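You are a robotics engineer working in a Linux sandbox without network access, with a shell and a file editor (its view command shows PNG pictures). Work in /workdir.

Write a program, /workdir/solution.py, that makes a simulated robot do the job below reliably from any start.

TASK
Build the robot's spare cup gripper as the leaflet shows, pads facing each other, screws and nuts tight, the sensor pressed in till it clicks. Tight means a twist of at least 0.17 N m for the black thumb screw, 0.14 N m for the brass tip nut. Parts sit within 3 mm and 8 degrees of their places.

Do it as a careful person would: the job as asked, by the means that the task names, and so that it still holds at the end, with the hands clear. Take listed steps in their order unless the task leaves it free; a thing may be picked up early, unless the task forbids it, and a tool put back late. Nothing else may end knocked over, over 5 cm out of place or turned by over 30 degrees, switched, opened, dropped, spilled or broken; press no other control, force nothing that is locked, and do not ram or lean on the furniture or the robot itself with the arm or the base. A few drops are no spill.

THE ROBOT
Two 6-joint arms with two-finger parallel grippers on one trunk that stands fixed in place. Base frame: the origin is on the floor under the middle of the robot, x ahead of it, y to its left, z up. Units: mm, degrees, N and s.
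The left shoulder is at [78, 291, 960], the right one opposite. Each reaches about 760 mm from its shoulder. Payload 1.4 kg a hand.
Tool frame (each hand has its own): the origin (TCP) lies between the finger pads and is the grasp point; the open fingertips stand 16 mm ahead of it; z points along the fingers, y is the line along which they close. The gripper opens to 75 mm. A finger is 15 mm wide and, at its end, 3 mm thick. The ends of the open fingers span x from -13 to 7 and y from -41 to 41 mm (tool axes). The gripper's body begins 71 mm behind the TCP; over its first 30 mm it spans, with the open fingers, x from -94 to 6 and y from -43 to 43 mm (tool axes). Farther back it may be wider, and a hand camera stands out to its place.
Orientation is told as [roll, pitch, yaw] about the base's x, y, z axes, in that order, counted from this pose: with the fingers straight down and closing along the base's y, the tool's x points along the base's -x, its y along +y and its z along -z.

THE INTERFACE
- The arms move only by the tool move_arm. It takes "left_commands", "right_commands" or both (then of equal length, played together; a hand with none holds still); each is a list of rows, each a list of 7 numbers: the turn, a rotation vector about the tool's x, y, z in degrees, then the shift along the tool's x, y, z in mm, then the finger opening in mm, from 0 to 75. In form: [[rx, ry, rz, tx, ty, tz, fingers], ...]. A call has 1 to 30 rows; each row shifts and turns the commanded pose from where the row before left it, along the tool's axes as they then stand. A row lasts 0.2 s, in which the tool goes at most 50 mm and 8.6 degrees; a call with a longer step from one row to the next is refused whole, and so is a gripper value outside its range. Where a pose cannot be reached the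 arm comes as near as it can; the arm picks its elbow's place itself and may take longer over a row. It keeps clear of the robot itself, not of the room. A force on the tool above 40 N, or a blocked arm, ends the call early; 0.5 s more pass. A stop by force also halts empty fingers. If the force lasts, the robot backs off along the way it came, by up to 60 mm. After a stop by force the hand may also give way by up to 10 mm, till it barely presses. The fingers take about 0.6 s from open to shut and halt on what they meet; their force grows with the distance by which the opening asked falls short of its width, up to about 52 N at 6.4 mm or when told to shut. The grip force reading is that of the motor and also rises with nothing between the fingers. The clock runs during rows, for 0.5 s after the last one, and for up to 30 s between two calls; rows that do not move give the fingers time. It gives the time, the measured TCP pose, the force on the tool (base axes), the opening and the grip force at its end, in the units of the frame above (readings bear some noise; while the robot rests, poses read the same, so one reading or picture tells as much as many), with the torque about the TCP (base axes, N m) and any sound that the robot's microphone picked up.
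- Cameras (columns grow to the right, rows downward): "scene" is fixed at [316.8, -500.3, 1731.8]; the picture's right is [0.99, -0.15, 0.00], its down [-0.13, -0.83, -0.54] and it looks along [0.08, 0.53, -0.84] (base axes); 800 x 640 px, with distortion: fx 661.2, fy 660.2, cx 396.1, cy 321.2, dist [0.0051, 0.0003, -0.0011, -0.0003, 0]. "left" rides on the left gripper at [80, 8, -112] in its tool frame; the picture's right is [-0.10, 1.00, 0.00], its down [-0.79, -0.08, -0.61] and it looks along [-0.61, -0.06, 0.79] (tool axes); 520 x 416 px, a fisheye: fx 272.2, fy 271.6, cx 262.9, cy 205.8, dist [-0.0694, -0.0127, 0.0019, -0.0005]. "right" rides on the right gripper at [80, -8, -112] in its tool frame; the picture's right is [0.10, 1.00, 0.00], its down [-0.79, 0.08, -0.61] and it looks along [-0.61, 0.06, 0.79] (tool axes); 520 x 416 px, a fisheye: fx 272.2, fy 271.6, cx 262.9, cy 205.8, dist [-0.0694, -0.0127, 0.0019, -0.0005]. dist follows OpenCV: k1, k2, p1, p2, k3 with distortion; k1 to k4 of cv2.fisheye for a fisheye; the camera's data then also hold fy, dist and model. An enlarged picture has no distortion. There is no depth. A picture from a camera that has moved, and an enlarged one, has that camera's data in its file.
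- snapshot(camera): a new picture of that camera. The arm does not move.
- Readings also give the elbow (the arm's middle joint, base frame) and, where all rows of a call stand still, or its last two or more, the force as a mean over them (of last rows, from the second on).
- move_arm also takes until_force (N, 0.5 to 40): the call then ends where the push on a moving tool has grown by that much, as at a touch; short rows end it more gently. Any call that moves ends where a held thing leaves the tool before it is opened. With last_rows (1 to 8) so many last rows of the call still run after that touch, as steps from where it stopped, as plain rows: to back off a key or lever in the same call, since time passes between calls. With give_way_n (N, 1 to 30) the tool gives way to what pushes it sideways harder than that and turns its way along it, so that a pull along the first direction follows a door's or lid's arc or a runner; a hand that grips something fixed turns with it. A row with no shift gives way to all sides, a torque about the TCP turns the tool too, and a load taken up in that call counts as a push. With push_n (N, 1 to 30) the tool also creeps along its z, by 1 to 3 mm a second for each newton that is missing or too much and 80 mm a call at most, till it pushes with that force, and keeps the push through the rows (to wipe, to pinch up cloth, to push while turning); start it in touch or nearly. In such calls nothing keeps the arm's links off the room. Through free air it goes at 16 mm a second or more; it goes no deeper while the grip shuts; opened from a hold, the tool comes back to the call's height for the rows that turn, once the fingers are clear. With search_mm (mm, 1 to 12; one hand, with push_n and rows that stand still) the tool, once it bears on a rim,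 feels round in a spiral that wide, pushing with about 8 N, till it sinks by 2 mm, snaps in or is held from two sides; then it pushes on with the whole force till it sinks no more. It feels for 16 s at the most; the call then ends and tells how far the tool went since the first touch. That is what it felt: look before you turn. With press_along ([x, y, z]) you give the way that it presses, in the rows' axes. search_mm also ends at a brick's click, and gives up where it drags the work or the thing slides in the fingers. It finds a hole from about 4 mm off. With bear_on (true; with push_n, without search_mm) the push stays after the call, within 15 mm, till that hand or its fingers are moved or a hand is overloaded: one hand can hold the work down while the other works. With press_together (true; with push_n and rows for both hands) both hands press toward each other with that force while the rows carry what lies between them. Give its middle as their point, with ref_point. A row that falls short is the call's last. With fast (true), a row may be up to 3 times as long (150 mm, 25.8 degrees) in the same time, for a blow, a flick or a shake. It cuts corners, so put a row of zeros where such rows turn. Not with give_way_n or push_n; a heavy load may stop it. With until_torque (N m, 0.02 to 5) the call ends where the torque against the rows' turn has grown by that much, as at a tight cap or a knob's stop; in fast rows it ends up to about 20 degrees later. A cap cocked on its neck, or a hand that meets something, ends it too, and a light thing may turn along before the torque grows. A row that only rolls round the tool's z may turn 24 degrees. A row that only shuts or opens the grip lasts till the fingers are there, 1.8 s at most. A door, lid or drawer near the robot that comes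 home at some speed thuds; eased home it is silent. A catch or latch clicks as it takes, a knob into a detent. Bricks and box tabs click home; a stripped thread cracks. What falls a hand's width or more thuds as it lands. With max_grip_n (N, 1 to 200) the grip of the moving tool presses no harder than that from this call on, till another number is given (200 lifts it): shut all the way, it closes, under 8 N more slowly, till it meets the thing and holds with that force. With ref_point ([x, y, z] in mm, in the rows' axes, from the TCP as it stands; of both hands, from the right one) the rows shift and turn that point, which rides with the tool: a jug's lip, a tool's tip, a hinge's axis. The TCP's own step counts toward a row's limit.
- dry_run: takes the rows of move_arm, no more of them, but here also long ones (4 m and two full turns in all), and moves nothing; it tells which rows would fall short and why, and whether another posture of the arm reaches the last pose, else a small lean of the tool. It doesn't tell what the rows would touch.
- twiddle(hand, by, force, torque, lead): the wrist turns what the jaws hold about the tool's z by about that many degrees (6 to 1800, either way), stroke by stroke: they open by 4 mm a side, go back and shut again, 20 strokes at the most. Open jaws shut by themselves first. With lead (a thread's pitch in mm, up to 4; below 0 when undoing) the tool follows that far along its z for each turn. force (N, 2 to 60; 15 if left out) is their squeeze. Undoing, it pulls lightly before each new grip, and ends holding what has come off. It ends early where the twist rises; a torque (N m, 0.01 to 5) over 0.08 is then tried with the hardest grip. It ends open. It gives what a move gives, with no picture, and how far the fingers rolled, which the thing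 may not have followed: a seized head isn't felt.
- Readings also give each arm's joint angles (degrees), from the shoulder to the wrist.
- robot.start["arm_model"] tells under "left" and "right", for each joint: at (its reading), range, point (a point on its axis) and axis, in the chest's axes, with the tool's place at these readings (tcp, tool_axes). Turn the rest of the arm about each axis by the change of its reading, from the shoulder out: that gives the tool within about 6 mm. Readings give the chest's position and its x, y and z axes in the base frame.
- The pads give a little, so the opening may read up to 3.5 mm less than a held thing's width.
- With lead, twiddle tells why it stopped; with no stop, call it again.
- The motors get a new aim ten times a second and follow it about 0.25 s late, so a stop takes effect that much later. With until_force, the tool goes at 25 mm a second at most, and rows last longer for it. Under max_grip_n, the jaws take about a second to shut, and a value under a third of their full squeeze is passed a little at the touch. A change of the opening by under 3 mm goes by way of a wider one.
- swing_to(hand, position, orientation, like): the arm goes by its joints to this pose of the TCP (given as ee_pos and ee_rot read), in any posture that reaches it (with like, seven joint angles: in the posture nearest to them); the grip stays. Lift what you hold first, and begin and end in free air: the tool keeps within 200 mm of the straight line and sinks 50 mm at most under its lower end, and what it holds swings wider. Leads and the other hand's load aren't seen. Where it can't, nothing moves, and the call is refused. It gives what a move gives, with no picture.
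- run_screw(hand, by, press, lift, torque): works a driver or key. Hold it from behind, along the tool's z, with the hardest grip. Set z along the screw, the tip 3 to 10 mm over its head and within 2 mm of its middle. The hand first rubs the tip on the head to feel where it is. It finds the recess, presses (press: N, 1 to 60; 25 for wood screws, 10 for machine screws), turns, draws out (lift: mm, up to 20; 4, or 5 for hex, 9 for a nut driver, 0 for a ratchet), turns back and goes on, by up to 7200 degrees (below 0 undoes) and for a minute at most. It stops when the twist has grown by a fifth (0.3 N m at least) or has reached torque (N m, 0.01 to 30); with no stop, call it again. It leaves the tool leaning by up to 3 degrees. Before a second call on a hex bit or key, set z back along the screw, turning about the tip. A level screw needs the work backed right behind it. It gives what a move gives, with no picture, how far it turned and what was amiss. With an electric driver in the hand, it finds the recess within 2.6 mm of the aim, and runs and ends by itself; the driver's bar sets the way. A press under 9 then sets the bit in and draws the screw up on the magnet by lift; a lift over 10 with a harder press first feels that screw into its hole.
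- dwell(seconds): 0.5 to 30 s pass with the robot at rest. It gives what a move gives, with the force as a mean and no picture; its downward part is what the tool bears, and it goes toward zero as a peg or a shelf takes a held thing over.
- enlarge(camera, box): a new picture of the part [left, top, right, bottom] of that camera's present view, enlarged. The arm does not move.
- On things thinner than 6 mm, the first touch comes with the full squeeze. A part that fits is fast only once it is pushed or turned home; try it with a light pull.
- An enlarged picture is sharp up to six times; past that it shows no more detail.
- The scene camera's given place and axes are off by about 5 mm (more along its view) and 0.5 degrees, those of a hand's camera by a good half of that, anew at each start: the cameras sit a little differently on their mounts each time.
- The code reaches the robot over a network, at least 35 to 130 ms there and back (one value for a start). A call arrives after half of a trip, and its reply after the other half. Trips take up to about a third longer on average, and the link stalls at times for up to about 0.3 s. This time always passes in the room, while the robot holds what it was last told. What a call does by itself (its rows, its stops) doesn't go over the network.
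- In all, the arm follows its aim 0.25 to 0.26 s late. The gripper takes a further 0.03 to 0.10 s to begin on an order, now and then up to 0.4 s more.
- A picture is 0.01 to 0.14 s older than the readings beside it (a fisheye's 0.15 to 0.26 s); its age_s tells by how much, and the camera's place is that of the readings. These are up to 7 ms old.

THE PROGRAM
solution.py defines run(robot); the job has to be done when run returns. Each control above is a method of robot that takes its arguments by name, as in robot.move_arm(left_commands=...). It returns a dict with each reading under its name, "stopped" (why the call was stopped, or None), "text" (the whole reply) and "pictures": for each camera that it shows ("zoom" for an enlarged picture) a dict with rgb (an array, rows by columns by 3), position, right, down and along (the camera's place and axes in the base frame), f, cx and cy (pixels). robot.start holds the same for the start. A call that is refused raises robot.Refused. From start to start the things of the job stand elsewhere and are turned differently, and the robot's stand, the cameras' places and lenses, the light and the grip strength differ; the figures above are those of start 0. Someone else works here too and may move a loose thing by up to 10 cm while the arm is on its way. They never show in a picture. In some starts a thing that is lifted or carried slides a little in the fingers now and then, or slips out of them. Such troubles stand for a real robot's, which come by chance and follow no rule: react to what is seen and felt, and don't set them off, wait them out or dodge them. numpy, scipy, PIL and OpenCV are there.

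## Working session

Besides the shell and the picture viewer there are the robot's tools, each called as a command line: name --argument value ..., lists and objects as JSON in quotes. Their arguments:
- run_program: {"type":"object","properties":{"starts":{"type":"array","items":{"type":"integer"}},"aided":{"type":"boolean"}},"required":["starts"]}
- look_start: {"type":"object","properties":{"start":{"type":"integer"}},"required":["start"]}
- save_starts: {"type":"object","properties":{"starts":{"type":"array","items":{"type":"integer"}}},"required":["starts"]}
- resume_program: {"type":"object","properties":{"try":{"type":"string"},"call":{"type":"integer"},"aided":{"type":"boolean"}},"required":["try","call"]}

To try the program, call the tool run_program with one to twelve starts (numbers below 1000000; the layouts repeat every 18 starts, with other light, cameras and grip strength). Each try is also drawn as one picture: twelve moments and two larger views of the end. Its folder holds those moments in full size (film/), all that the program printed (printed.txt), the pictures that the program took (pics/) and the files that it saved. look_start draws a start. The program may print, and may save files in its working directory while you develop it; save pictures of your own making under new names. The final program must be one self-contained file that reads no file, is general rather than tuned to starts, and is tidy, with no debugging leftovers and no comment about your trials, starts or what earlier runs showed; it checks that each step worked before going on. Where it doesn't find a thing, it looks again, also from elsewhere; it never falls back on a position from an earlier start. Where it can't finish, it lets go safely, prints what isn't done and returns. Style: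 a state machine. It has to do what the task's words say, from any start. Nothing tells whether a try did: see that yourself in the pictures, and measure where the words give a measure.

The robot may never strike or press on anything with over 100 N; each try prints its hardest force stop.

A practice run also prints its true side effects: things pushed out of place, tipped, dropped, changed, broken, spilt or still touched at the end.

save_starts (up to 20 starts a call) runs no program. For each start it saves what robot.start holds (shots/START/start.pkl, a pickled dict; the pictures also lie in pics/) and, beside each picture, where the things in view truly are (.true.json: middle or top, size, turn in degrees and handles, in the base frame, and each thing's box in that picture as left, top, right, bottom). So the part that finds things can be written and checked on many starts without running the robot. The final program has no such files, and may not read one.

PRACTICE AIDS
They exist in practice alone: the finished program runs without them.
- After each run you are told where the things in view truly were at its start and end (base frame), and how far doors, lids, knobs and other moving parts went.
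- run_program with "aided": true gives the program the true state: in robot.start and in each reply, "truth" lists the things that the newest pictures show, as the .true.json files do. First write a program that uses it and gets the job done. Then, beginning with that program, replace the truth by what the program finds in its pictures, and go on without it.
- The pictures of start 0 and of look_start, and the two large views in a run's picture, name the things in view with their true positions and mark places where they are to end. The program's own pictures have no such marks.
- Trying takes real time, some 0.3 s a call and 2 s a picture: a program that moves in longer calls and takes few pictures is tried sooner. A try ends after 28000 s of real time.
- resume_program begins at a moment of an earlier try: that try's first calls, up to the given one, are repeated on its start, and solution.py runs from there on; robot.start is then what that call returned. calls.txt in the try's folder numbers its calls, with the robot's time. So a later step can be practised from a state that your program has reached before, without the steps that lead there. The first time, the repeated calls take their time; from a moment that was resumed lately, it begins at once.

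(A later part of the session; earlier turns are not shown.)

```bash
cd /workdir && cat src/ma_skills.py
```

```text
from m9_plan import *
def log(*a): pass


# ----------------------------------------------------------------------------
# Carrying out one move
# ----------------------------------------------------------------------------

class Handling:
    def __init__(self, cell, move):
        self.cell, self.move = cell, move
        self.arm, self.part, self.kind, self.hold, self.seat = move.arm, move.part, move.part.kind, move.hold, move.seat
        self.group = [(self.kind.shape, np.eye(4))]

    # Picking up

    def grip_pose(self, rise=0.0):
        """The tool's pose for the planned hold, on the part as it was last seen."""
        seen = self.kind.nearest(self.part.frame, self.move.start)
        axes = flat(yaw=yaw_of(seen @ inv(self.move.start))) @ self.move.start @ self.hold.tool
        return pose((seen @ self.hold.tool)[:3, 3] + UP * rise, axes[:3, :3])

    def headroom(self, tool):
        """How far the tool has to rise till its fingertips are over the part."""
        return self.part.corners()[:, 2].max() - apply(tool, jaws_shape(self.hold.width).corners())[:, 2].min()

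    def recognise(self):
        """Look anew at whatever lies where the part is thought to be. Returns what is amiss, or None."""
        cell, part = self.cell, self.part
        view = self.arm.view(part.corners(), 60 if self.kind is DOWEL else 30)
        if self.kind is not DOWEL or tilt_of(part.frame) > 45:
            cell.parts.remove(part)
            around = part.centre() + grid((-45, 45), (-45, 45), (0,))
            kinds = [kind for kind in KINDS if kind is self.kind or kind is not DOWEL and (cell.loose(kind) or cell.lacking(kind))]
            seen = Scan(cell, view, part.centre()).parts(kinds, np.vstack([around, part.corners()]))
            for other in sorted(seen, key=lambda other: norm(other.centre() - part.centre()))[:1]:
                if norm(other.centre() - part.centre()) > 15:
                    break
                if other.kind is not self.kind or gap(self.kind.nearest(other.frame, part.frame), part.frame)[1] > 10:
                    return "the %s lies otherwise than was thought" % other.kind.name
                cell.parts.remove(other)
                part.frame = other.frame
            cell.parts.append(part)
        if not self.refit(view, 12 if self.kind is DOWEL else 8):
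            cell.parts.remove(part)
            return "the %s is not where it was seen" % self.kind.name
        return None

    def refit(self, view, reach):
        part, group = self.part, list(self.group)
        blockers = self.cell.blockers(part)
        if self.cell.level_at(part.centre(), DOWEL) > TABLE:
            group.append((BOARD.shape, inv(part.frame) @ self.cell.fixtures["board"][1]))
            blockers = [blocker for blocker in blockers if blocker[0] is not BOARD.shape]
        slack = slack_about(part.frame, pose(part.centre()), (reach, reach, 1.0 if reach > 5 else 0.2, 0.5, 0.5, 3))
        found = search([view], group, [part.frame], reach, slack, blockers)
        if found.score > 0.4:
            part.frame = found.frame
            if len(group) > 1:
                self.cell.fixtures["board"] = BOARD.shape, found.frame @ group[1][1]
        return found.score > 0.4

    def holding(self):
        width, leeway = self.hold.width, 4 * self.hold.rough
        return max(1.2, width - 5 - 2 * leeway) < self.arm.opening < width + 2 + leeway

    def pick(self):
        arm, part = self.arm, self.part
        lift = self.headroom(self.grip_pose()) + 16
        arm.travel(self.grip_pose(lift), self.hold.width + 2 * Planner.SIDE_ROOM)
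        if amiss := self.recognise():
            raise Setback(amiss)
        arm.settle(self.grip_pose(lift - 10), 1.5)
        arm.settle(self.grip_pose(4), 1.0)
        self.refit(arm.view(part.corners(), 25 if self.kind is DOWEL else 8), 4)
        arm.settle(self.grip_pose())
        astray = step_of(inv(arm.tool()) @ self.kind.nearest(part.frame, self.move.start) @ self.hold.tool)
        log('astray', astray)
        arm.set_jaws(0, max_grip_n=200)
        if not self.holding():
            arm.set_jaws(self.hold.width + 2 * Planner.SIDE_ROOM)
            arm.shift(UP * lift)
            raise Setback("the jaws did not close on the %s" % self.kind.name)
        arm.held, arm.grasp = part, step(astray * (1, 0, 1, 0, 1, 0)) @ inv(self.hold.tool)
        part.outlook = 0.0
        arm.rise(30, 4.0)
        self.check_held()

    def check_held(self):
        if not self.holding():
            raise Setback("the %s slipped out of the jaws" % self.kind.name)

    # Looking at the held part

    def held_frame(self):
        return self.arm.tool() @ self.arm.grasp

    def sight_held(self, views, reach):
        """Find the part between the jaws, in which it may have slid or swung."""
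        arm, tool = self.arm, self.arm.tool()
        pivot = tool @ flat(z=10)
        blockers = self.cell.blockers(self.part)
        slack = slack_about(self.held_frame(), pivot, (reach / 3, 0.4, reach / 3, 0.7, reach / 2, 1.5))
        found = fit(views, self.group, self.held_frame(), slack, blockers, (8, 4))
        if found.score < 0.45 and found.count > 25:
            frames = [pivot @ spin(y=pitch) @ inv(pivot) @ self.held_frame() for pitch in span(30, 6)]
            slack = slack_about(self.held_frame(), pivot, (4, 0.6, 4, 1, 6, 2))
            rival = search(views, self.group, frames, 8, slack, blockers, level=False, keep=3)
            if rival.score > found.score + 0.12 and rival.count > 0.6 * found.count:
                found = rival
        if found.score > 0.33:
            log('grasp change', step_of(inv(pivot) @ found.frame @ inv(self.held_frame()) @ pivot))
            arm.grasp = inv(tool) @ found.frame
        return found.score > 0.33

    def sight(self, reach=2.0):
        """Measure anew where the hand, the held part and its seat are."""
        self.check_held()
        views = self.cell.sight_seat(self.arm, self.seat, apply(self.held_frame(), self.kind.shape.corners()), reach)
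        return self.sight_held(views, reach)

    # Putting in

    def goal(self):
        return self.kind.nearest(self.seat.frame(self.cell.housing), self.move.end)

    def foot(self):
        """The end of the part that goes in first, in its own frame."""
        return UP * self.kind.height * (self.move.end[2, 2] < 0)

    def offset(self):
        return apply(self.held_frame(), self.foot()) - apply(self.goal(), self.foot())

    def tool_for(self, height, aside=(0.0, 0.0)):
        return shifted(self.goal(), (*aside, height)) @ inv(self.arm.grasp)

    def bring(self, height, within, aside=(0.0, 0.0)):
        corners = self.kind.shape.corners()
        leading = corners[np.abs(corners[:, 2] - self.foot()[2]) < 1]
        self.arm.settle(self.tool_for(height, aside), within, 4, apply(self.arm.grasp, leading), 4.0)

    def sink(self, height, pace=1.5, aside=(0.0, 0.0)):
        self.arm.steer(self.tool_for(height, aside), pace, free=False, until_force=16)
        self.check_held()

    def enter(self, entry):
        """Get past one opening or pin: hover over it, dip, and look whether the part went in."""
        self.bring(entry + 3, 1.0)
        for attempt in range(12):
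            aside = min(0.2 * max(attempt - 1, 0), 1.4) * turn(UP * 137 * attempt)[:2, 0]
            for _ in range(3):
                self.sight()
                log('align', self.offset(), turn_of((self.held_frame() @ inv(self.goal()))[:3, :3]))
                close = norm(self.offset()[:2] - aside) < 1.2
                self.bring(entry + 1.8, 0.7, aside)
                if close:
                    break
            self.sink(entry - 5, aside=aside)
            self.sight()
            log('DIP', attempt, entry, step_of(inv(self.goal()) @ self.held_frame()), self.arm.force)
            if self.offset()[2] < entry - (3.2 if self.seat.fastened else 1.6) and norm(self.offset()[:2]) < 6:
                return
            self.arm.steer(self.tool_for(entry + 2), free=False, rest=0)
        raise Setback("the %s does not go in" % self.kind.name)

    def insert(self):
        arm, bottom = self.arm, release_height(self.kind)
        arm.travel(self.tool_for(self.seat.entries[0] + 14))
        self.sight(5.0)
        self.cell.heard = ""
        for entry in self.seat.entries:
            self.enter(entry)
        self.sink(bottom - (0 if bottom else 1.0) if self.seat.fastened else self.seat.entries[-1] - 7, 3.0)
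        log('SUNK', self.offset(), arm.force)
        if self.kind is RACK or self.seat.base:
            self.centre_rack()

    def centre_rack(self):
        """A rack slides easily; bring it back to its place by the part that the hand holds."""
        arm, along = self.arm, self.cell.housing[:3, 0]
        for _ in range(5):
            arm.relax()
            self.sight()
            astray = (apply(self.held_frame(), self.foot()) - self.seat.home(self.cell.housing)[:3, 3]) @ along
            log('centre', astray)
            if abs(astray) < 0.9:
                break
            arm.steer(shifted(arm.tool(), UP * 0.4 - along * (astray + np.sign(astray) * 0.5)), 2.0, free=False)

    def click_in(self):
        """Press harder step by step till the catch is heard. Jaws that may bear on the cover take hold higher up."""
        arm = self.arm
        for _ in range(3):
            joints = arm.joints
            for force in (0, 10, 17, 24):
                if force:
                    arm.press(joints, force)
                if "snap" in self.cell.heard or "click" in self.cell.heard:
                    return
            arm.relax()
            frame = self.held_frame()
            arm.set_jaws(self.hold.width + Planner.SIDE_ROOM)
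            arm.rise(3.0)
            arm.set_jaws(0)
            arm.grasp = inv(arm.tool()) @ frame
            self.sight()
        raise Setback("the %s does not click" % self.kind.name)

    def release(self):
        arm = self.arm
        arm.relax()
        self.part.frame, arm.held = self.held_frame(), None
        arm.set_jaws(self.hold.width + Planner.SIDE_ROOM)
        arm.rise(self.headroom(arm.tool()) + 12)

    def give_up_part(self):
        """The part has fallen: it has to be found anew."""
        self.cell.parts.remove(self.part)
        self.arm.held = None
        self.arm.set_jaws(self.hold.width + Planner.SIDE_ROOM)

    def put_back(self):
        if self.seat and norm(self.offset()[:2]) < 15:
            self.arm.relax()
            self.arm.rise(max(self.seat.entries[0] + 12 - self.offset()[2], 1), 3.0)
        self.set_down(self.move.start)

    def set_down(self, end):
        """Lay the part down, to be taken up again in another way."""
        arm = self.arm
        arm.travel(shifted(end, UP * 25) @ inv(arm.grasp))
        self.check_held()
        if not self.hold.rough:
            self.sight_held([arm.view(apply(self.held_frame(), self.kind.shape.corners()))], 4.0)
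        arm.settle(shifted(end, UP * 7) @ inv(arm.grasp), 1.5)
        arm.shift(UP * -14, 1.0, until_force=4)
        self.release()
        self.part.frame = shifted(end, (self.part.frame - end)[:3, 3] * (1, 1, 0))
        self.recognise()


class Winding:
    """Turns a screw or nut down, stroke by stroke, till the jaws slip on it: their squeeze sets the twist."""

    PITCH = 1.0
    TIGHT = 0.2

    def __init__(self, cell, seat, arm, hold, tool, stroke):
        self.cell, self.seat, self.arm, self.hold, self.first, self.stroke = cell, seat, arm, hold, tool, stroke
        self.height = (seat.part.frame - seat.frame(cell.housing))[2, 3]
        self.wide = hold.width + 9
        self.readings = []

    def axis(self):
        return self.seat.home(self.cell.housing)[:3, 3]

    def tool(self, angle, rise=0.0):
        tool = self.seat.home(self.cell.housing) @ self.first
        return orbit(shifted(tool, UP * (self.height + rise)), self.axis(), [angle])[0]

    def sight(self):
        part = self.seat.part
        views = self.cell.sight_seat(self.arm, self.seat, part.corners(), 5.0)
        found = search_along(views, [(part.kind.shape, np.eye(4))], self.seat.frame(self.cell.housing),
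                             np.outer(np.arange(-1, 12, 0.25), np.eye(6)[2]), (0.5, 0.5, 2, 1, 1, 1), self.cell.blockers(part))
        log('HEIGHT', self.height, step_of(inv(self.seat.frame(self.cell.housing)) @ found.frame), found.score)
        if found.score > 0.35:
            part.frame = found.frame
            self.height = max(0.0, (found.frame[:3, 3] - self.axis())[2])
        return found.score > 0.35

    def approach(self):
        arm = self.arm
        arm.travel(self.tool(0, 22), self.wide)
        self.sight()
        arm.settle(self.tool(0, 9), 1.0)
        arm.settle(self.tool(0), 1.0)

    def stroke_on(self, angle, squeeze):
        """Take hold so far before the end of the stroke and turn to its end. Returns the torque that is read there."""
        arm, start = self.arm, angle - self.stroke
        if self.readings:
            arm.circle(self.tool(-self.stroke), self.axis(), angle, self.wide, max_grip_n=200)
            arm.settle(self.tool(start), 2.0, 2)
        arm.circle(self.tool(start, -0.6), self.axis(), -angle, 0, max_grip_n=squeeze)
        log('WIND', angle, squeeze, round(self.height, 1), arm.torque, arm.force, arm.opening)
        if abs(arm.opening + 1.5 - self.hold.width) > 3:
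            raise Setback("the jaws lost the %s" % self.seat.kind.name)
        self.height = max(0.0, self.height - self.PITCH * angle / 360)
        return arm.torque[2]

    def twist(self, reading):
        return reading - np.median(self.readings)

    def run_down(self):
        """Long strokes with a light squeeze, till the jaws begin to slip or the thread should be used up."""
        for _ in range(int(max(self.height / self.PITCH, 0.6) * 360 / self.stroke) + 1):
            self.readings.append(self.stroke_on(self.stroke, 14))
            if self.twist(self.readings[-1]) > 0.06:
                break

    def pull_tight(self):
        """Short strokes with a squeeze that grows till the twist is enough twice over. Returns False if it turns freely."""
        squeeze, enough = 30, 0
        for _ in range(7):
            twist = self.twist(self.stroke_on(min(35, self.stroke), squeeze))
            enough = enough + 1 if twist > self.TIGHT else 0
            if twist < 0.08 or enough == 2:
                break
            squeeze += 0 if enough else 5
        return enough == 2

    def wind(self):
        for _ in range(8):
            self.run_down()
            if self.pull_tight():
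                return True
        return False

    def withdraw(self):
        self.arm.relax()
        self.arm.set_jaws(self.wide, max_grip_n=200)
        self.arm.rise(22)
```

```bash
cd /workdir && cat src/m6_arm.py src/mb_job.py
```

```text
from m2_kin import *
from m4_parts import *
from m5_vision import *


# ----------------------------------------------------------------------------
# One arm. Tool poses are true ones unless they are called commands.
# ----------------------------------------------------------------------------

class Setback(Exception):
    """Something did not go as planned; the state machine tries again."""


def camera_of(picture):
    axes = np.transpose([picture["right"], picture["down"], picture["along"]])
    return pose(picture["position"], Rotation.from_matrix(axes).as_matrix())


def box_round(lens, local, smallest):
    """The part of a camera's whole picture that shows these points of the camera's frame."""
    slopes = local[:, :2] / np.maximum(local[:, 2:], 5.0)
    if lens["model"] == "fisheye":
        radius = np.maximum(norm(slopes), 1e-6)
        angle = np.minimum(np.arctan(radius), 1.05)
        slopes = slopes * (angle * np.polyval(np.r_[lens["dist"][::-1], 1], angle ** 2) / radius)[:, None]
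    size = np.array(np.shape(lens["rgb"])[1::-1])
    pixels = np.clip(slopes * lens["f"] + (lens["cx"], lens["cy"]), 0, size)
    half = np.minimum(np.maximum(np.ptp(pixels, axis=0), smallest), size) / 2
    centre = np.clip((pixels.min(0) + pixels.max(0)) / 2, half, size - half)
    return [int(round(value)) for value in np.r_[centre - half, centre + half]]


class Arm:
    WIDEST = 75.0
    FOLDED = np.array([0.0, -18, 116, 72, 90, 0])
    FRICTION = np.array([0.06, 0.26, 0.12, 0.58, 0.52, 0.57])
    LAG = np.array([0, 0, 0, 0.3, 0.3, 0.3])
    STIFFNESS = np.array([3.0, 7, 6, 0.16, 0.15, 0.11])
    ONSET = np.array([0.15, 0.3, 0.3, 0.62, 0.6, 0.62])

    def __init__(self, cell, side):
        start = cell.robot.start
        self.cell, self.side = cell, side
        self.chain = Chain(start["arm_model"][side], np.array(start["chest position"]))
        self.lens = start["pictures"][side]
        self.read(start)
        self.aim = self.reading
        self.asked = self.WIDEST
        self.mount = inv(self.reading) @ camera_of(self.lens)
        self.calibration = Calibration(self.chain, self.mount)
        self.calibrated = False
        self.trim = np.eye(4)
        self.droop = np.zeros(6)
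        self.held, self.grasp = None, None
        self.parked = self.FOLDED + (-45, 0, 0, 0, 0, 0)

    def read(self, reply):
        side = self.side
        axes = Rotation.from_euler("xyz", reply[side + "_ee_rot"], degrees=True).as_matrix() @ FINGERS_DOWN
        self.reading = pose(reply[side + "_ee_pos"], axes)
        self.joints = np.array(reply[side + "_joint angles"], float)[Chain.MOVING]
        finer = self.chain.inverse(self.reading)[0][0]
        if np.abs(finer - self.joints).max() < 1:
            self.joints = finer
        self.force = np.array(reply[side + "_force"], float)
        self.torque = np.array(reply[side + "_wrist_torque"], float)
        self.opening = float(reply[side + "_opening"])

    def tool_at(self, joints):
        return self.trim @ self.calibration.camera(joints) @ inv(self.mount)

    def tool(self):
        return self.tool_at(self.joints)

    def command_for(self, tool):
        command = tool
        for _ in range(3):
            joints = self.chain.inverse(command)[0][0]
            command = tool @ inv(self.tool_at(joints)) @ self.chain.forward(joints)[0]
        return command

    def joints_for(self, tool):
        """The joint angles that come nearest to this tool pose."""
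        joints = self.chain.inverse(self.command_for(tool))[0][0]
        return np.clip(joints, self.chain.limits[:, 0] + 1, self.chain.limits[:, 1] - 1)

    def solids(self, tool, opening=None):
        solids = [(jaws_shape(round(self.opening if opening is None else opening)), tool), (wrist_shape(), tool)]
        return solids + ([(self.held.kind.shape, tool @ self.grasp)] if self.held else [])

    def links(self, joints):
        """A rough shape of the arm from its foot to its wrist."""
        shape, points = Shape("arm"), self.chain.forward(joints)[1]
        points[0, 2] -= 40
        for ends in zip(points[:4], points[1:]):
            shape.hull(np.vstack([end + 36 * grid(*[(-1, 1)] * 3) for end in ends]))
        return shape

    def jaws(self):
        """The jaws as they hide things; pads that press on a part don't hide its sides."""
        return jaws_shape(round(self.opening + (2.6 if self.held else 0)))

    def blockers(self):
        tool = self.tool()
        return [(self.jaws(), tool, 0.8), (wrist_shape(), tool, -3), (self.links(self.joints), np.eye(4), 0)]

    # Moving

    def play(self, commands, rest=1, **options):
        """Send one row for each command. Returns why the arm stopped early, or None."""
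        rows = []
        for command in commands:
            for piece in self.line_to(command, 49.0, sharpest=25.5 if "fast" in options else 8.5):
                change, self.aim = step_of(inv(self.aim) @ piece), piece
                rows.append([*map(float, change[3:]), *map(float, change[:3]), self.asked])
        rows += [[0.0] * 6 + [self.asked]] * rest
        for first in range(0, len(rows), 30):
            reply = self.cell.call("move_arm", **{self.side + "_commands": rows[first:first + 30]}, **options)
            if reply["stopped"] or "out of reach" in reply["text"] or "push_n" in options:
                self.aim = self.reading
                return reply["stopped"]
        return None

    def line_to(self, command, pace=20.0, start=None, sharpest=7.0):
        start = self.aim if start is None else start
        distance, angle = gap(start, command)
        count = int(np.ceil(max(distance / pace, angle / sharpest, 1e-3)))
        return [blend(start, command, (k + 1) / count) for k in range(count)]

    def slide(self, tool, pace=20.0, **options):
        """Go straight to a tool pose."""
        return self.play(self.line_to(self.command_for(tool), pace), **options)

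    def shift(self, by, pace=20.0, **options):
        return self.play(self.line_to(shifted(self.aim, by), pace), **options)

    def lead(self, change):
        """How far past their goal the joints have to be sent for friction to let them move by this much."""
        lead = self.FRICTION * np.sign(change)
        for _ in range(12):
            lead = self.FRICTION * np.tanh((change + lead) / self.ONSET)
        return lead

    def steer(self, tool, pace=15.0, free=True, **options):
        """Go straight to a tool pose, allowing for friction and for the droop that moves in free air have shown."""
        way = self.chain.inverse(self.line_to(self.command_for(tool), pace, self.reading))[0]
        sent = way + self.lead(way - self.joints) + self.droop
        stopped = self.play([self.chain.forward(joints)[0] for joints in sent], **options)
        if free and not stopped:
            self.droop = np.clip(self.droop + 0.2 * (way[-1] - self.joints), -0.5, 0.5)
        return stopped

    def miss(self, tool, points):
        """How far the worst of these points of the tool lies from where it should; height counts less."""
        return norm((apply(tool, points) - apply(self.tool(), points)) * (1, 1, 0.4)).max()

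    def settle(self, tool, within=0.7, tries=4, points=((0, 0, 10),), pace=15.0):
        for _ in range(tries):
            if self.miss(tool, points) < within and gap(self.tool(), tool)[1] < max(within, 0.9):
                break
            self.steer(tool, pace, rest=0)

    def circle(self, tool, centre, by, opening, **options):
        """Set the jaws, then turn from a tool pose about the vertical through a point; the wrist is sent ahead."""
        shares = np.linspace(0, 1, int(abs(by) / 16) + 3)
        shares = 0.7 * shares + 0.3 * (0.5 - 0.5 * np.cos(np.pi * shares))
        way = self.chain.inverse([self.command_for(tool) for tool in orbit(tool, centre, by * shares)])[0]
        rates = np.gradient(way, axis=0)[1:]
        sent = way[1:] + self.lead(rates) + self.droop
        sent[:-1] += rates[:-1] * self.LAG
        self.asked = float(opening)
        return self.play([self.aim] + [self.chain.forward(joints)[0] for joints in sent], fast=True, **options)

    def press(self, joints, force):
        """Send the soft joints as far past these angles as it takes to push down with this force."""
        tool, points, axes = self.chain.forward(joints)
        moments = (axes * np.cross(apply(tool, (0, 0, 10)) - points, -UP * force)).sum(1) / 1000
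        return self.play(self.line_to(self.chain.forward(joints + self.droop + moments / self.STIFFNESS)[0], 3.0))

    def relax(self):
        """Stop pushing on whatever the hand is caught in."""
        self.play([self.chain.forward(self.joints + self.droop)[0]], rest=0)

    def rise(self, height, pace=6.0):
        self.steer(shifted(self.tool(), UP * height), pace, free=False)

    def set_jaws(self, opening, **options):
        self.asked = float(np.clip(opening, 0, self.WIDEST))
        self.play([], rest=2, **options)

    def route(self, goal, height, opening):
        """Joint angles on a way up to this height, across and down to the goal, and the room that it lacks."""
        ladders = []
        for joints in (self.joints, goal):
            tool = self.tool_at(joints)
            rises = np.arange(height - tool[2, 3], 0, -35.0)[::-1]
            ladders.append([joints] + [self.joints_for(shifted(tool, UP * rise)) for rise in rises])
        up, down = ladders
        count = int(np.ceil(np.abs((down[-1] - up[-1]) / (3, 4, 4, 8, 8, 12)).max() + 1e-3))
        way = up[:-1] + list(np.linspace(up[-1], down[-1], count + 1)) + down[-2::-1]
        tools = [self.tool_at(joints) for joints in way]
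        rooms = np.array([self.cell.room(self.solids(tool, opening), 25, self.held) for tool in tools])
        spots = np.array([tool[:3, 3] for tool in tools])
        wanted = np.minimum(22, np.minimum(*(min(rooms[k], 8) - 2 + 0.5 * norm((spots - spots[k])[:, :2]) for k in (0, -1))))
        return way, max(0.0, (wanted - rooms).max())

    def swing(self, goal, opening=None):
        """Go to these joint angles, over whatever stands in the way."""
        self.cell.make_way(self)
        self.asked = self.asked if opening is None else float(min(opening, self.WIDEST))
        widest = self.opening if self.held else max(self.opening, self.asked)
        lowest = min(self.tool()[2, 3], self.tool_at(goal)[2, 3])
        if norm((self.tool() - self.tool_at(goal))[:2, 3]) > 60:
            hanging = self.tool()[2, 3] - min(apply(frame, shape.corners())[:, 2].min() for shape, frame in self.solids(self.tool()))
            lowest = max(lowest, TABLE + RACK.height + 12 + hanging)
        best = None
        for height in np.r_[lowest, np.arange(lowest + 25, TABLE + 330, 30)]:
            way, lack = self.route(goal, height, widest)
            if best is None or lack < best[1] - 1:
                best = way, lack
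            if lack < 1:
                break
        commands = [self.aim]
        for joints in best[0][1:]:
            commands += self.line_to(self.chain.forward(joints)[0], 8.0, commands[-1])
        stopped = self.play(thinned(commands, 32 if self.held else 44), rest=2)
        if gap(self.aim, self.reading)[0] > 12:
            self.aim = self.reading
        if stopped:
            raise Setback("the %s arm was stopped on its way: %s" % (self.side, stopped))

    def travel(self, tool, opening=None, within=2.0):
        if gap(self.tool(), tool)[0] > 80:
            self.trim = np.eye(4)
        self.swing(self.joints_for(tool), opening)
        if within:
            self.settle(tool, within, 2)

    # Looking

    def view(self, points, margin=8.0):
        """An enlarged picture of these points and so much round them."""
        camera = self.tool() @ self.mount
        local = apply(inv(camera), points)
        local = np.vstack([local + corner for corner in grid((-margin, margin), (-margin, margin), (0,))])
        reply = self.cell.call("enlarge", camera=self.side, box=box_round(self.lens, local, 87))
        return View(reply["pictures"]["zoom"], camera, [(self.jaws(), inv(self.mount), 0.8)])

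    def viewpoints(self, target, distances, slants):
        """Tool poses within reach, and their joint angles, from which the camera sees a point past the fingers."""
        heading = np.degrees(np.arctan2(*(target - self.chain.base)[1::-1]))
        lean, swing, roll, distance, slant = grid(np.arange(-30, 76, 15), span(40, 20), span(100, 25), distances, slants).T
        tools = (flat(yaw=heading) @ turns(np.outer(lean, (0, -1, 0))) @ turns(np.outer(swing, (1, 0, 0)))
                 @ turns(np.outer(roll, UP)) @ pose(axes=FINGERS_DOWN))
        seen = self.mount[:3, 3] + distance[:, None] * turns(np.outer(slant, (0, -1, 0)))[:, :3, 2]
        tools[:, :3, 3] = target - np.einsum("nij,nj->ni", tools[:, :3, :3], seen)
        joints, spare = self.chain.inverse(tools)
        usable = (spare > 7) & (joints[:, 2] > 42)
        return tools[usable], joints[usable]


def thinned(commands, pace):
    """Rows as long as allowed along a finely stepped way, with a gentle start and end."""
    kept, last = [], commands[0]
    left = np.r_[np.cumsum([gap(a, b)[0] for a, b in zip(commands, commands[1:])][::-1])[::-1], 0]
    for k in range(1, len(commands) - 1):
        distance, angle = gap(last, commands[k + 1])
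        if angle > 8.4 or distance > min(pace, 16 + 0.5 * min(left[k], left[0] - left[k])):
            last = commands[k]
            kept.append(last)
    return kept + commands[-1:]
from ma_skills import *


# ----------------------------------------------------------------------------
# The job as a state machine: each state returns the next one
# ----------------------------------------------------------------------------

class Job:
    def __init__(self, robot):
        self.cell = Cell(robot)
        self.steps = leaflet_steps()
        self.handling = self.winding = None
        self.setbacks = 0

    def run(self, state=None):
        state = state or self.locate
        while state:
            try:
                state = self.enter(state)
            except (Setback, self.cell.robot.Refused) as trouble:
                print("Setback:", trouble)
                log("SETBACK", trouble)
                self.setbacks += 1
                state = self.recover if self.setbacks < 7 else None

    def enter(self, state):
        return state()

    def locate(self):
        """Find the housing and the leaflet, moving the arms out of the scene camera's way as needed."""
        cell = self.cell
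        for heading in (-45, -100, -15):
            for arm in cell.arms:
                arm.parked[0] = heading
                cell.park(arm)
            if cell.find_housing():
                break
        else:
            raise Setback("the housing is not to be seen")
        for arm in cell.arms:
            arm.parked = cell.parking(arm)
            cell.park(arm)
        cell.find_leaflet()
        return self.take_stock

    def take_stock(self):
        cell = self.cell
        wanted = lambda: [kind for kind in KINDS if cell.lacking(kind) > 0]
        for arm in cell.arms:
            cell.park(arm)
        if "board" not in cell.fixtures:
            survey(cell, cell.scene_view, cell.area(-560, 560), [BOARD, COVER])
        kinds = wanted()
        for x in (-380, 0, 380):
            survey(cell, cell.scene_view, cell.area(x - 200, x + 200), kinds)
        cell.prune()
        for x, y in [(x, y) for x in (0, -200, 200, -400, 400) for y in (-90, 90)]:
            if not wanted():
                break
            spot = apply(cell.housing, (x, y, -HOUSING_HEIGHT))
            arm = cell.look_down_on(spot)
            if arm:
                survey(cell, arm.view, spot + grid((-130, 130), (-130, 130), (0,)), wanted())
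                cell.prune()
        log('stock', [(p.kind.name, p.frame[:2, 3].round(), int(tilt_of(p.frame)), round(p.score, 2)) for p in cell.loose()])
        return self.choose

    def choose(self):
        cell = self.cell
        if any(seat.part and not seat.fastened for step in self.steps for seat in step):
            return self.tighten
        open_steps = [free for step in self.steps if (free := [seat for seat in step if not seat.part])]
        if not open_steps:
            return self.finish
        if not self.handling:
            foresee(cell, open_steps)
        seats = open_steps[0]
        if not cell.loose(seats[0].kind):
            raise Setback("no %s is in sight" % seats[0].kind.name)
        move = plan_ahead(cell, open_steps[1:]) or plan(cell, seats)
        if move is None:
            raise Setback("no arm can bring the %s to its seat" % seats[0].kind.name)
        log('PLAN', move.part.kind.name, move.arm.side, 'cost %.1f' % move.cost, 'lean', [round(np.sign(-(f @ move.hold.tool)[2, 0]) * (180 - tilt_of(f @ move.hold.tool))) for f in (move.start, move.end)], 'seat' if move.seat else 'rough' if move.hold.rough else 'relay')
        if not move.arm.calibrated:
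            cell.calibrate(move.arm)
        self.handling = Handling(cell, move)
        return self.pick

    def pick(self):
        self.handling.pick()
        return self.insert if self.handling.seat else self.relay

    def relay(self):
        self.handling.set_down(self.handling.move.end)
        return self.choose

    def insert(self):
        self.handling.insert()
        return self.click if self.handling.kind is SENSOR else self.let_go

    def click(self):
        self.handling.click_in()
        self.handling.seat.fastened = True
        return self.let_go

    def tighten(self):
        seat = next(seat for step in self.steps for seat in step if seat.part and not seat.fastened)
        strokes = plan_strokes(self.cell, seat)
        if strokes is None:
            raise Setback("no arm can turn the %s" % seat.kind.name)
        log('STROKES', strokes[0].side, 180 - tilt_of(strokes[2]), strokes[3])
        winding = self.winding = Winding(self.cell, seat, *strokes)
        if not winding.arm.calibrated:
            self.cell.calibrate(winding.arm)
        winding.approach()
        tight = winding.wind()
        winding.withdraw()
        self.winding = None
        winding.sight()
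        if not tight or winding.height > 1.5:
            raise Setback("the %s is not tight" % seat.kind.name)
        seat.fastened = True
        return self.choose

    def let_go(self):
        handling = self.handling
        handling.release()
        part, seat = handling.part, handling.seat
        height = 0 if seat.fastened else (part.frame - seat.frame(self.cell.housing))[2, 3]
        part.seat, seat.part, part.frame = seat, part, shifted(seat.frame(self.cell.housing), UP * height)
        self.setbacks = 0
        if not seat.fastened:
            return self.tighten
        views = self.cell.sight_seat(handling.arm, seat, part.corners())
        found = fit(views, handling.group, part.frame, np.array([2, 2, 2, 2, 2, 4.0]), self.cell.blockers(part))
        log('SEATED', part.kind.name, round(found.score, 2), step_of(inv(seat.home(self.cell.housing)) @ found.frame))
        return self.choose

    def recover(self):
        """Free the hand, whatever went wrong, and see what lies where now."""
        handling, winding, self.winding = self.handling, self.winding, None
        if winding:
            winding.withdraw()
        if handling and handling.arm.held:
            if handling.holding():
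                return self.put_back
            handling.give_up_part()
        self.cell.prune()
        return self.take_stock if any(self.cell.lacking(kind) > 0 for kind in KINDS) else self.choose

    def put_back(self):
        self.handling.put_back()
        return self.choose

    def finish(self):
        for arm in self.cell.arms:
            self.cell.park(arm)


def run(robot):
    Job(robot).run()
```

```bash
cd /workdir && cat src/m7_cell.py src/m1_geom.py
```

```text
from m6_arm import *
def log(*a): pass


# ----------------------------------------------------------------------------
# The work cell: what stands where. Everything is told relative to the housing as it was first found.
# ----------------------------------------------------------------------------

FREE = np.array([30.0, 30, 30, 10, 10, 10])
BENCH = rect(-570, 560, -300, 190)


class Part:
    def __init__(self, kind, frame, score):
        self.kind, self.frame, self.score = kind, frame, score
        self.seat, self.outlook = None, 0.0

    def centre(self):
        return apply(self.frame, self.kind.shape.ball()[0])

    def corners(self):
        return apply(self.frame, self.kind.shape.corners())


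@functools.lru_cache(None)
def platform_shape(margin=0):
    shape = Shape("platform")
    shape.block(rect(-110, 150 + margin, -420 - margin, 420 + margin), 800 - margin, 848 + margin)
    shape.block(circle(30 + margin, -40, count=8), 848, 1500)
    for y in (-300, 300):
        shape.block(circle(38 + margin, 60, y, 12), 848, 1000)
    return shape


class Cell:
    def __init__(self, robot):
        self.robot = robot
        self.arms = [Arm(self, side) for side in ("left", "right")]
        self.lens = robot.start["pictures"]["scene"]
        self.eye = camera_of(self.lens)
        self.housing = None
        self.fixtures = {"platform": (platform_shape(), np.eye(4))}
        self.parts = []
        self.working = None
        self.heard = ""

    def call(self, name, **arguments):
        reply = getattr(self.robot, name)(**arguments)
        for arm in self.arms:
            if arm.side + "_ee_pos" in reply:
                arm.read(reply)
        self.heard += " ".join(line for line in reply["text"].lower().splitlines() if line.startswith("heard"))
        return reply

    def add(self, part):
        if part.kind is BOARD:
            self.fixtures["board"] = BOARD.shape, part.frame
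            self.parts += [Part(DOWEL, part.frame @ flat(x, y, 6), 0.0) for x, y in DOWEL_HOLES]
            return
        if part.kind is COVER:
            self.fixtures.setdefault("cradle", (CRADLE, part.frame))
        self.parts.append(part)

    def prune(self):
        """Where more of a kind have been seen than the kit holds, forget those that show least clearly now."""
        for kind in KINDS:
            for part in self.loose(kind) * (self.lacking(kind) < 0):
                found = self.fit_resting(kind, [part.frame], self.scene_view(part.corners(), 20), 6.0, part)
                if found.count > 40 and found.score < 0.4:
                    part.score = found.score
            while self.lacking(kind) < 0:
                self.parts.remove(min(self.loose(kind), key=lambda part: part.score))

    def area(self, x0, x1):
        return apply(self.housing, grid((x0, x1), (-220, 190), (-HOUSING_HEIGHT, -20)))

    def loose(self, kind=None):
        held = [arm.held for arm in self.arms]
        return [part for part in self.parts if kind in (None, part.kind) and not part.seat and part not in held]

    def lacking(self, kind):
        return kind.count - sum(part.kind is kind for part in self.parts)

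    def standing(self, *left_out):
        """The shape and pose of everything that is not in a hand."""
        left_out += tuple(arm.held for arm in self.arms)
        return list(self.fixtures.values()) + [(part.kind.shape, part.frame) for part in self.parts if part not in left_out]

    def room(self, solids, enough, *left_out, floor=True):
        """The room round some solids, as far as it is less than enough. From itself the robot keeps wide open jaws off."""
        room, things = enough, self.standing(*left_out)
        centres = np.array([apply(frame, shape.ball()[0]) for shape, frame in things])
        radii = np.array([shape.ball()[1] for shape, _ in things])
        for shape, frame in solids:
            if floor:
                room = min(room, apply(frame, shape.corners())[:, 2].min() - TABLE)
            room = min(room, clearance(jaws_shape(75) if shape.name == "jaws" else shape, frame, platform_shape(14), np.eye(4), max(room, 1.0)))
            centre, radius = shape.ball()
            for k in np.flatnonzero(norm(centres - apply(frame, centre)) < radii + radius + room):
                room = min(room, clearance(shape, frame, *things[k], max(room, 1.0)))
        return room

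    def blockers(self, *left_out):
        held = [(arm.held.kind.shape, arm.tool() @ arm.grasp, 1.5) for arm in self.arms if arm.held and arm.held not in left_out]
        return held + [(shape, frame, 0.0) for shape, frame in self.standing(*left_out)]

    def scene_view(self, points=None, margin=8.0):
        box = [0, 0, *np.shape(self.lens["rgb"])[1::-1]]
        if points is not None:
            local = apply(inv(self.eye), points)
            local = np.vstack([local + corner for corner in grid((-margin, margin), (-margin, margin), (0,))])
            box = box_round(self.lens, local, np.array(box[2:]) / 6)
        picture = self.call("enlarge", camera="scene", box=box)["pictures"]["zoom"]
        screens = [(shape, inv(self.eye) @ frame, grow + 1) for arm in self.arms for shape, frame, grow in arm.blockers()]
        return View(picture, self.eye, screens)

    def supports(self, kind):
        """What a thing of this kind may stand on above the table: the height of its top, its frame and its half sizes."""
        sizes = {"board": (16, (125, 60))} if kind is not COVER else {"board": (16, (125, 60)), "cradle": (0, (40, 30))}
        return [(self.fixtures[name][1][2, 3] + top, self.fixtures[name][1], half)
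                for name, (top, half) in sizes.items() if name in self.fixtures]

    def floor(self, kind):
        return TABLE + (12 if kind is COVER and "cradle" not in self.fixtures else 0)

    def levels(self, kind):
        return [level for level, _, _ in self.supports(kind)] + [self.floor(kind)]

    def level_at(self, spot, kind):
        return max([self.floor(kind)] + [level for level, frame, half in self.supports(kind)
                                         if (np.abs(apply(inv(frame), (*spot[:2], 0))[:2]) < half).all()])

    def fit_resting(self, kind, frames, view, reach, *left_out):
        """Fit a part that rests on something level, near one of these poses."""
        slack = slack_about(frames[0], pose(apply(frames[0], kind.shape.ball()[0])), (5, 5, 0.5, 0.4, 0.4, 10))
        return search([view], [(kind.shape, np.eye(4))], frames, reach, slack, self.blockers(*left_out), keep=min(len(frames), 3))

    # Keeping the arms apart

    def parking(self, arm):
        """The folded posture in which an arm hides least of the table from the scene camera."""
        table = np.vstack([grid(span(450, 50), span(160, 40), (-HOUSING_HEIGHT,)), grid(span(120, 10), span(30, 15), (0, 80))])
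        table, choices = apply(self.housing, table), []
        for heading in (-10, -35, -60, -85, -110):
            joints = Arm.FOLDED + (heading, 0, 0, 0, 0, 0)
            solids = arm.solids(arm.tool_at(joints)) + [(arm.links(joints), np.eye(4))]
            share = np.any([hidden(table, self.eye[:3, 3], *solid) for solid in solids], 0).mean()
            choices.append((share + abs(heading + 40) * 1e-4, joints))
        return min(choices, key=lambda choice: choice[0])[1]

    def strain(self, arm, tools, rise):
        """How badly an arm works at each of these tool poses, and up to so far above them."""
        raised_tools = tools.copy()
        raised_tools[:, 2, 3] += rise
        (joints, spare), (_, spare_above) = arm.chain.inverse(tools), arm.chain.inverse(raised_tools)
        lean = np.degrees(np.arccos(np.clip(-tools[:, 2, 2], -1, 1)))
        sight = np.degrees(np.arcsin(tools[:, 2, :3] @ unit(arm.mount[:3, 3])))
        cost = ((np.maximum(78 - joints[:, 2], 0) / 18) ** 2 + (lean / 45) ** 2 + (np.maximum(35 - sight, 0) / 20) ** 2
                + (np.maximum(20 - np.minimum(spare, spare_above + 4), 0) / 8) ** 2 + (joints[:, 5] / 200) ** 2)
        other = self.arms[self.arms[0] is arm]
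        apart = norm((tools[:, :3, 3] - other.chain.forward(other.parked)[0][:3, 3])[:, :2])
        return np.where((spare > 7) & (spare_above > 3) & (apart > 190), cost, np.inf)

    def park(self, arm):
        if np.abs(arm.parked - arm.joints).max() > 5:
            arm.swing(arm.parked)
        arm.trim = np.eye(4)
        self.working = None

    def make_way(self, arm):
        if self.working not in (None, arm):
            self.park(self.working)
        self.working = arm

    # Finding the housing, and the cameras from it

    def housing_guesses(self, view):
        """Places where a picture shows a bright rim round a dark pocket."""
        xs, ys, pitch = np.arange(-100, 950, 3.0), np.arange(-850, 850, 3.0), 3.0
        plan, inside = plan_view(view, flat(z=TABLE + HOUSING_HEIGHT), xs, ys)
        tone = np.log(plan.min(2) + 15).astype(np.float32)
        stencil, guesses = grid(span(120, pitch), span(120, pitch), (0,)), []
        for yaw in range(0, 180, 4):
            x, y = np.abs(apply(flat(yaw=-yaw), stencil)[:, :2]).T.reshape(2, 81, 81)
            rim, pocket = (x < 112) & (y < 27) & ((x > 79) | (y > 20)), (x < 74) & (y < 15)
            light, dark = (cv2.filter2D(tone, -1, (mask / mask.sum()).astype(np.float32)) for mask in (rim, pocket))
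            uneven = cv2.filter2D(tone ** 2, -1, (rim / rim.sum()).astype(np.float32)) - light ** 2
            match = (light - dark - np.sqrt(np.abs(uneven))) * inside
            row, column = np.unravel_index(match.argmax(), match.shape)
            guesses.append((match.max(), flat(xs[row], ys[column], TABLE + HOUSING_HEIGHT, yaw)))
        guesses.sort(key=lambda guess: -guess[0])
        apart = []
        for _, frame in guesses:
            if all(gap(frame, other)[0] > 60 for other in apart):
                apart.append(frame)
        return apart[:3]

    def find_housing(self):
        group = [(HOUSING, np.eye(4))]
        for guess in self.housing_guesses(self.scene_view()):
            view = self.scene_view(apply(guess, HOUSING.corners()), 15)
            found = search([view], group, [guess @ flat(yaw=yaw) for yaw in (-2, 0, 2)], 12, (12, 12, 8, 1, 1, 3))
            if found.score > 0.55 and found.count > 150:
                level = flat(*found.frame[:2, 3], TABLE + HOUSING_HEIGHT, yaw_of(found.frame))
                self.eye = level @ inv(fit([view], group, found.frame, FREE, reaches=(3,)).frame) @ self.eye
                self.housing = level @ flat(yaw=180 * (level[:2, 1] @ level[:2, 3] > 0))
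                self.fixtures["housing"] = HOUSING, self.housing
                return True
        return False

    def find_leaflet(self):
        view, group = self.scene_view(), [(LEAFLET, np.eye(4))]
        frames = [self.housing @ flat(x, y, -HOUSING_HEIGHT, yaw) for x, y, yaw in grid(span(240, 80), (-200, -280), span(24, 3))]
        found = search([view], group, frames, 45, (30, 30, 3, 0.5, 0.5, 4), self.blockers(), keep=3)
        if found.score > 0.5:
            self.fixtures["leaflet"] = LEAFLET, found.frame
        return found.score > 0.5

    def sight_work(self, arm, views, reach=5.0):
        """Find the hand camera from the housing in its pictures. Returns whether that worked."""
        firm = [part for part in self.parts if part.seat and part.kind is COVER]
        group = [(HOUSING, np.eye(4))] + [(part.kind.shape, inv(self.housing) @ part.frame) for part in firm]
        blockers = [blocker for blocker in self.blockers(*firm) if blocker[0] is not HOUSING]
        camera = views[0].camera
        carried = carry_step(inv(self.housing) @ camera)
        stiffness = np.linalg.inv(carried @ arm.calibration.uncertainty(arm.joints) @ carried.T * 2)
        frames = [self.housing @ flat(yaw=yaw) for yaw in span(reach / 8, 3)] if reach > 16 else [self.housing]
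        found = search(views, group, frames, reach, stiffness, blockers, level=False, keep=1 + 2 * (reach > 16))
        if found.score < 0.5 or found.count < 40:
            return False
        seen_from = self.housing @ inv(found.frame) @ camera
        carried = carry_step(inv(camera) @ found.frame)
        arm.calibration.learn(arm.joints, seen_from, carried @ np.linalg.inv(found.information + stiffness / 50) @ carried.T)
        arm.trim = seen_from @ inv(arm.calibration.camera(arm.joints))
        for view in views:
            view.camera = seen_from
        return True

    def sight_tower(self, rack, views):
        """Find a rack anew, with all that it carries: it can slide in the housing, and rock a little."""
        tower = [part for part in self.parts if part.seat and part.seat.root() is rack]
        firm = [part for part in tower if part.kind not in (PAD, NUT)]
        before, guided = rack.part.frame, rack.home(self.housing)
        group = [(part.kind.shape, inv(before) @ part.frame) for part in firm]
        steps = grid(span(7, 0.35), (-0.3, 0.3), (0,), span(1.5, 0.375), (0,), (0,))
        found = search_along(views, group, guided @ flat((inv(guided) @ before)[0, 3]), steps,
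                             (3, 0.5, 0.3, 0.7, 0.6, 0.7), self.blockers(*firm))
        if found.score > 0.35:
            for part in tower:
                part.frame = found.frame @ inv(before) @ part.frame
        for part in firm:
            if part.kind is not RACK:
                nominal = part.kind.nearest(part.seat.frame(self.housing), part.frame)
                found = fit(views, [(part.kind.shape, np.eye(4))], part.frame, (0.3, 0.3, 0.2, 0.3, 0.3, 3),
                            self.blockers(part), (6, 3), nominal)
                part.frame = found.frame if found.score > 0.4 and gap(found.frame, nominal)[0] < 1.2 else nominal
        for part in tower:
            if part.kind is PAD:
                part.frame = part.seat.frame(self.housing)

    def sight_seat(self, arm, seat, points, reach=2.0):
        """Measure anew where a hand and a seat are. Returns the views, which show these points too."""
        along = np.clip(seat.home(np.eye(4))[0, 3], -80, 80)
        wider = np.vstack([apply(self.housing, grid((along - 36, along + 36), (-28, 28), (0,))), points])
        views = [arm.view(wider, reach + 2), self.scene_view(wider)]
        if not self.sight_work(arm, views[:1], reach + 3):
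            self.sight_work(arm, views[:1], 15)
        if not views[0].inside(views[0].project(points)).all() and seat.kind is not COVER:
            views.insert(0, arm.view(points, reach + 12))
        if seat.root().kind is RACK and seat.root().part:
            self.sight_tower(seat.root(), views)
        return views

    def look_down_on(self, spot):
        """Bring a hand's camera over a spot; returns that arm, or None."""
        for arm in sorted(self.arms, key=lambda arm: norm(spot - arm.chain.base)):
            tools, joints = arm.viewpoints(spot, (330, 400, 480), (4, 16))
            steep = unit((tools @ arm.mount)[:, :3, 3] - spot)[:, 2] - 0.001 * np.abs(joints - Chain.SQUARE)[:, 4:].sum(1)
            for k in np.argsort(-steep)[:40]:
                if steep[k] > 0.55 and tools[k, 2, 3] > TABLE + 140 and self.room(arm.solids(tools[k], 75), 35) >= 35:
                    if not arm.calibrated:
                        self.calibrate(arm)
                    arm.travel(tools[k], Arm.WIDEST, 0)
                    return arm
        return None

    def calibrate(self, arm):
        """Look at the housing from all round, and at the arm's own fingers."""
        target = self.housing[:3, 3]
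        tools, joints = arm.viewpoints(target, (280, 360, 450, 560), (4, 16))
        eyes = (tools @ arm.mount)[:, :3, 3] - target
        usable = (tools[:, 2, 3] > TABLE + 165) & (unit(eyes)[:, 2] > 0.42)
        tools, joints, far = tools[usable], joints[usable], norm(eyes[usable])
        novelty, chosen = np.full(len(tools), 90.0), []
        while len(chosen) < 7 and novelty.max() > 0:
            best = np.argmax(novelty * (1.6 - far / 500))
            if self.room(arm.solids(tools[best]), 60) >= 60:
                chosen.append(joints[best])
                novelty = np.minimum(novelty, norm((joints - joints[best]) * (2, 1.5, 1, 1, 1, 0.6)))
            novelty[best] = 0
        finger_views = []
        while chosen:
            arm.trim = np.eye(4)
            arm.swing(chosen.pop(int(np.argmin([norm(choice - arm.joints) for choice in chosen]))), 50)
            reach = (70, 45, 30, 25)[min(len(arm.calibration.sightings), 3)]
            self.sight_work(arm, [arm.view(apply(self.housing, HOUSING.corners()), reach * 0.7)], reach)
            if len(chosen) % 2:
                finger_views.append(arm.view(apply(arm.tool(), grid((6,), (-36, 36), (-25, 18)))))
                finger_views[-1].camera, finger_views[-1].screens = arm.mount, ()
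        found = search(finger_views, [(jaws_shape(50), np.eye(4))], [np.eye(4)], 9, (3, 3, 3, 0.25, 0.25, 0.25), level=False, keep=3)
        if len(arm.calibration.sightings) < 4 or found.score < 0.4:
            raise Setback("the %s hand's camera could not be calibrated" % arm.side)
        arm.mount = inv(found.frame) @ arm.mount
        arm.calibrated = True
import functools
import itertools

import cv2
import numpy as np
from scipy.spatial import ConvexHull
from scipy.spatial.transform import Rotation


# ----------------------------------------------------------------------------
# Poses: 4 x 4 matrices in mm; angles in degrees
# ----------------------------------------------------------------------------

UP = np.array([0.0, 0.0, 1.0])
FINGERS_DOWN = np.diag([-1.0, 1.0, -1.0])


def norm(v):
    return np.linalg.norm(v, axis=-1)


def unit(v):
    v = np.asarray(v, float)
    return v / np.maximum(norm(v), 1e-12)[..., None]


def wrap(angle, period=360.0):
    return (angle + period / 2) % period - period / 2


def turn(vector):
    return cv2.Rodrigues(np.radians(np.asarray(vector, float)))[0]


def turn_of(matrix):
    return Rotation.from_matrix(matrix).as_rotvec(degrees=True)


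def pose(position=(0, 0, 0), axes=None):
    result = np.eye(4)
    result[:3, 3] = position
    if axes is not None:
        result[:3, :3] = axes
    return result


def flat(x=0.0, y=0.0, z=0.0, yaw=0.0):
    return pose((x, y, z), turn((0, 0, yaw)))


def spin(x=0.0, y=0.0, z=0.0):
    return pose(axes=turn((x, y, z)))


def inv(frame):
    return np.linalg.inv(frame)


def apply(frame, points):
    return np.asarray(points, float) @ frame[:3, :3].T + frame[:3, 3]


def shifted(frame, by):
    return pose(frame[:3, 3] + by, frame[:3, :3])


def step(vector):
    """The pose of a shift (first three numbers) and a turn (last three)."""
    return pose(vector[:3], turn(vector[3:]))


def step_of(frame):
    return np.r_[frame[:3, 3], turn_of(frame[:3, :3])]


def gap(a, b):
    """Distance and angle between two poses."""
    between = step_of(inv(a) @ b)
    return norm(between[:3]), norm(between[3:])


def blend(a, b, share):
    return a @ step(step_of(inv(a) @ b) * share)


def yaw_of(frame):
    return np.degrees(np.arctan2(frame[1, 0] - frame[0, 1], frame[0, 0] + frame[1, 1]))


def tilt_of(frame):
    return np.degrees(np.arccos(np.clip(frame[2, 2], -1, 1)))


def carry_step(frame):
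    """The matrix that tells a step of this frame as a step of the frame it is given in."""
    axes = frame[:3, :3]
    return np.block([[axes, np.radians(np.cross(frame[:3, 3], axes.T).T)], [np.zeros((3, 3)), axes]])


def grid(*axes):
    return np.stack(np.meshgrid(*axes, indexing="ij"), -1).reshape(-1, len(axes)).astype(float)


def span(reach, pitch):
    count = int(np.ceil(reach / pitch))
    return np.linspace(-reach, reach, 2 * count + 1)


def turns(vectors):
    """Many turns at once, as poses."""
    result = np.tile(np.eye(4), (len(vectors), 1, 1))
    result[:, :3, :3] = Rotation.from_rotvec(vectors, degrees=True).as_matrix()
    return result


def orbit(frame, centre, angles):
    """A frame, turned by each of these angles about the vertical through a point."""
    return pose(centre) @ turns(np.outer(angles, UP)) @ pose(-centre) @ frame
```

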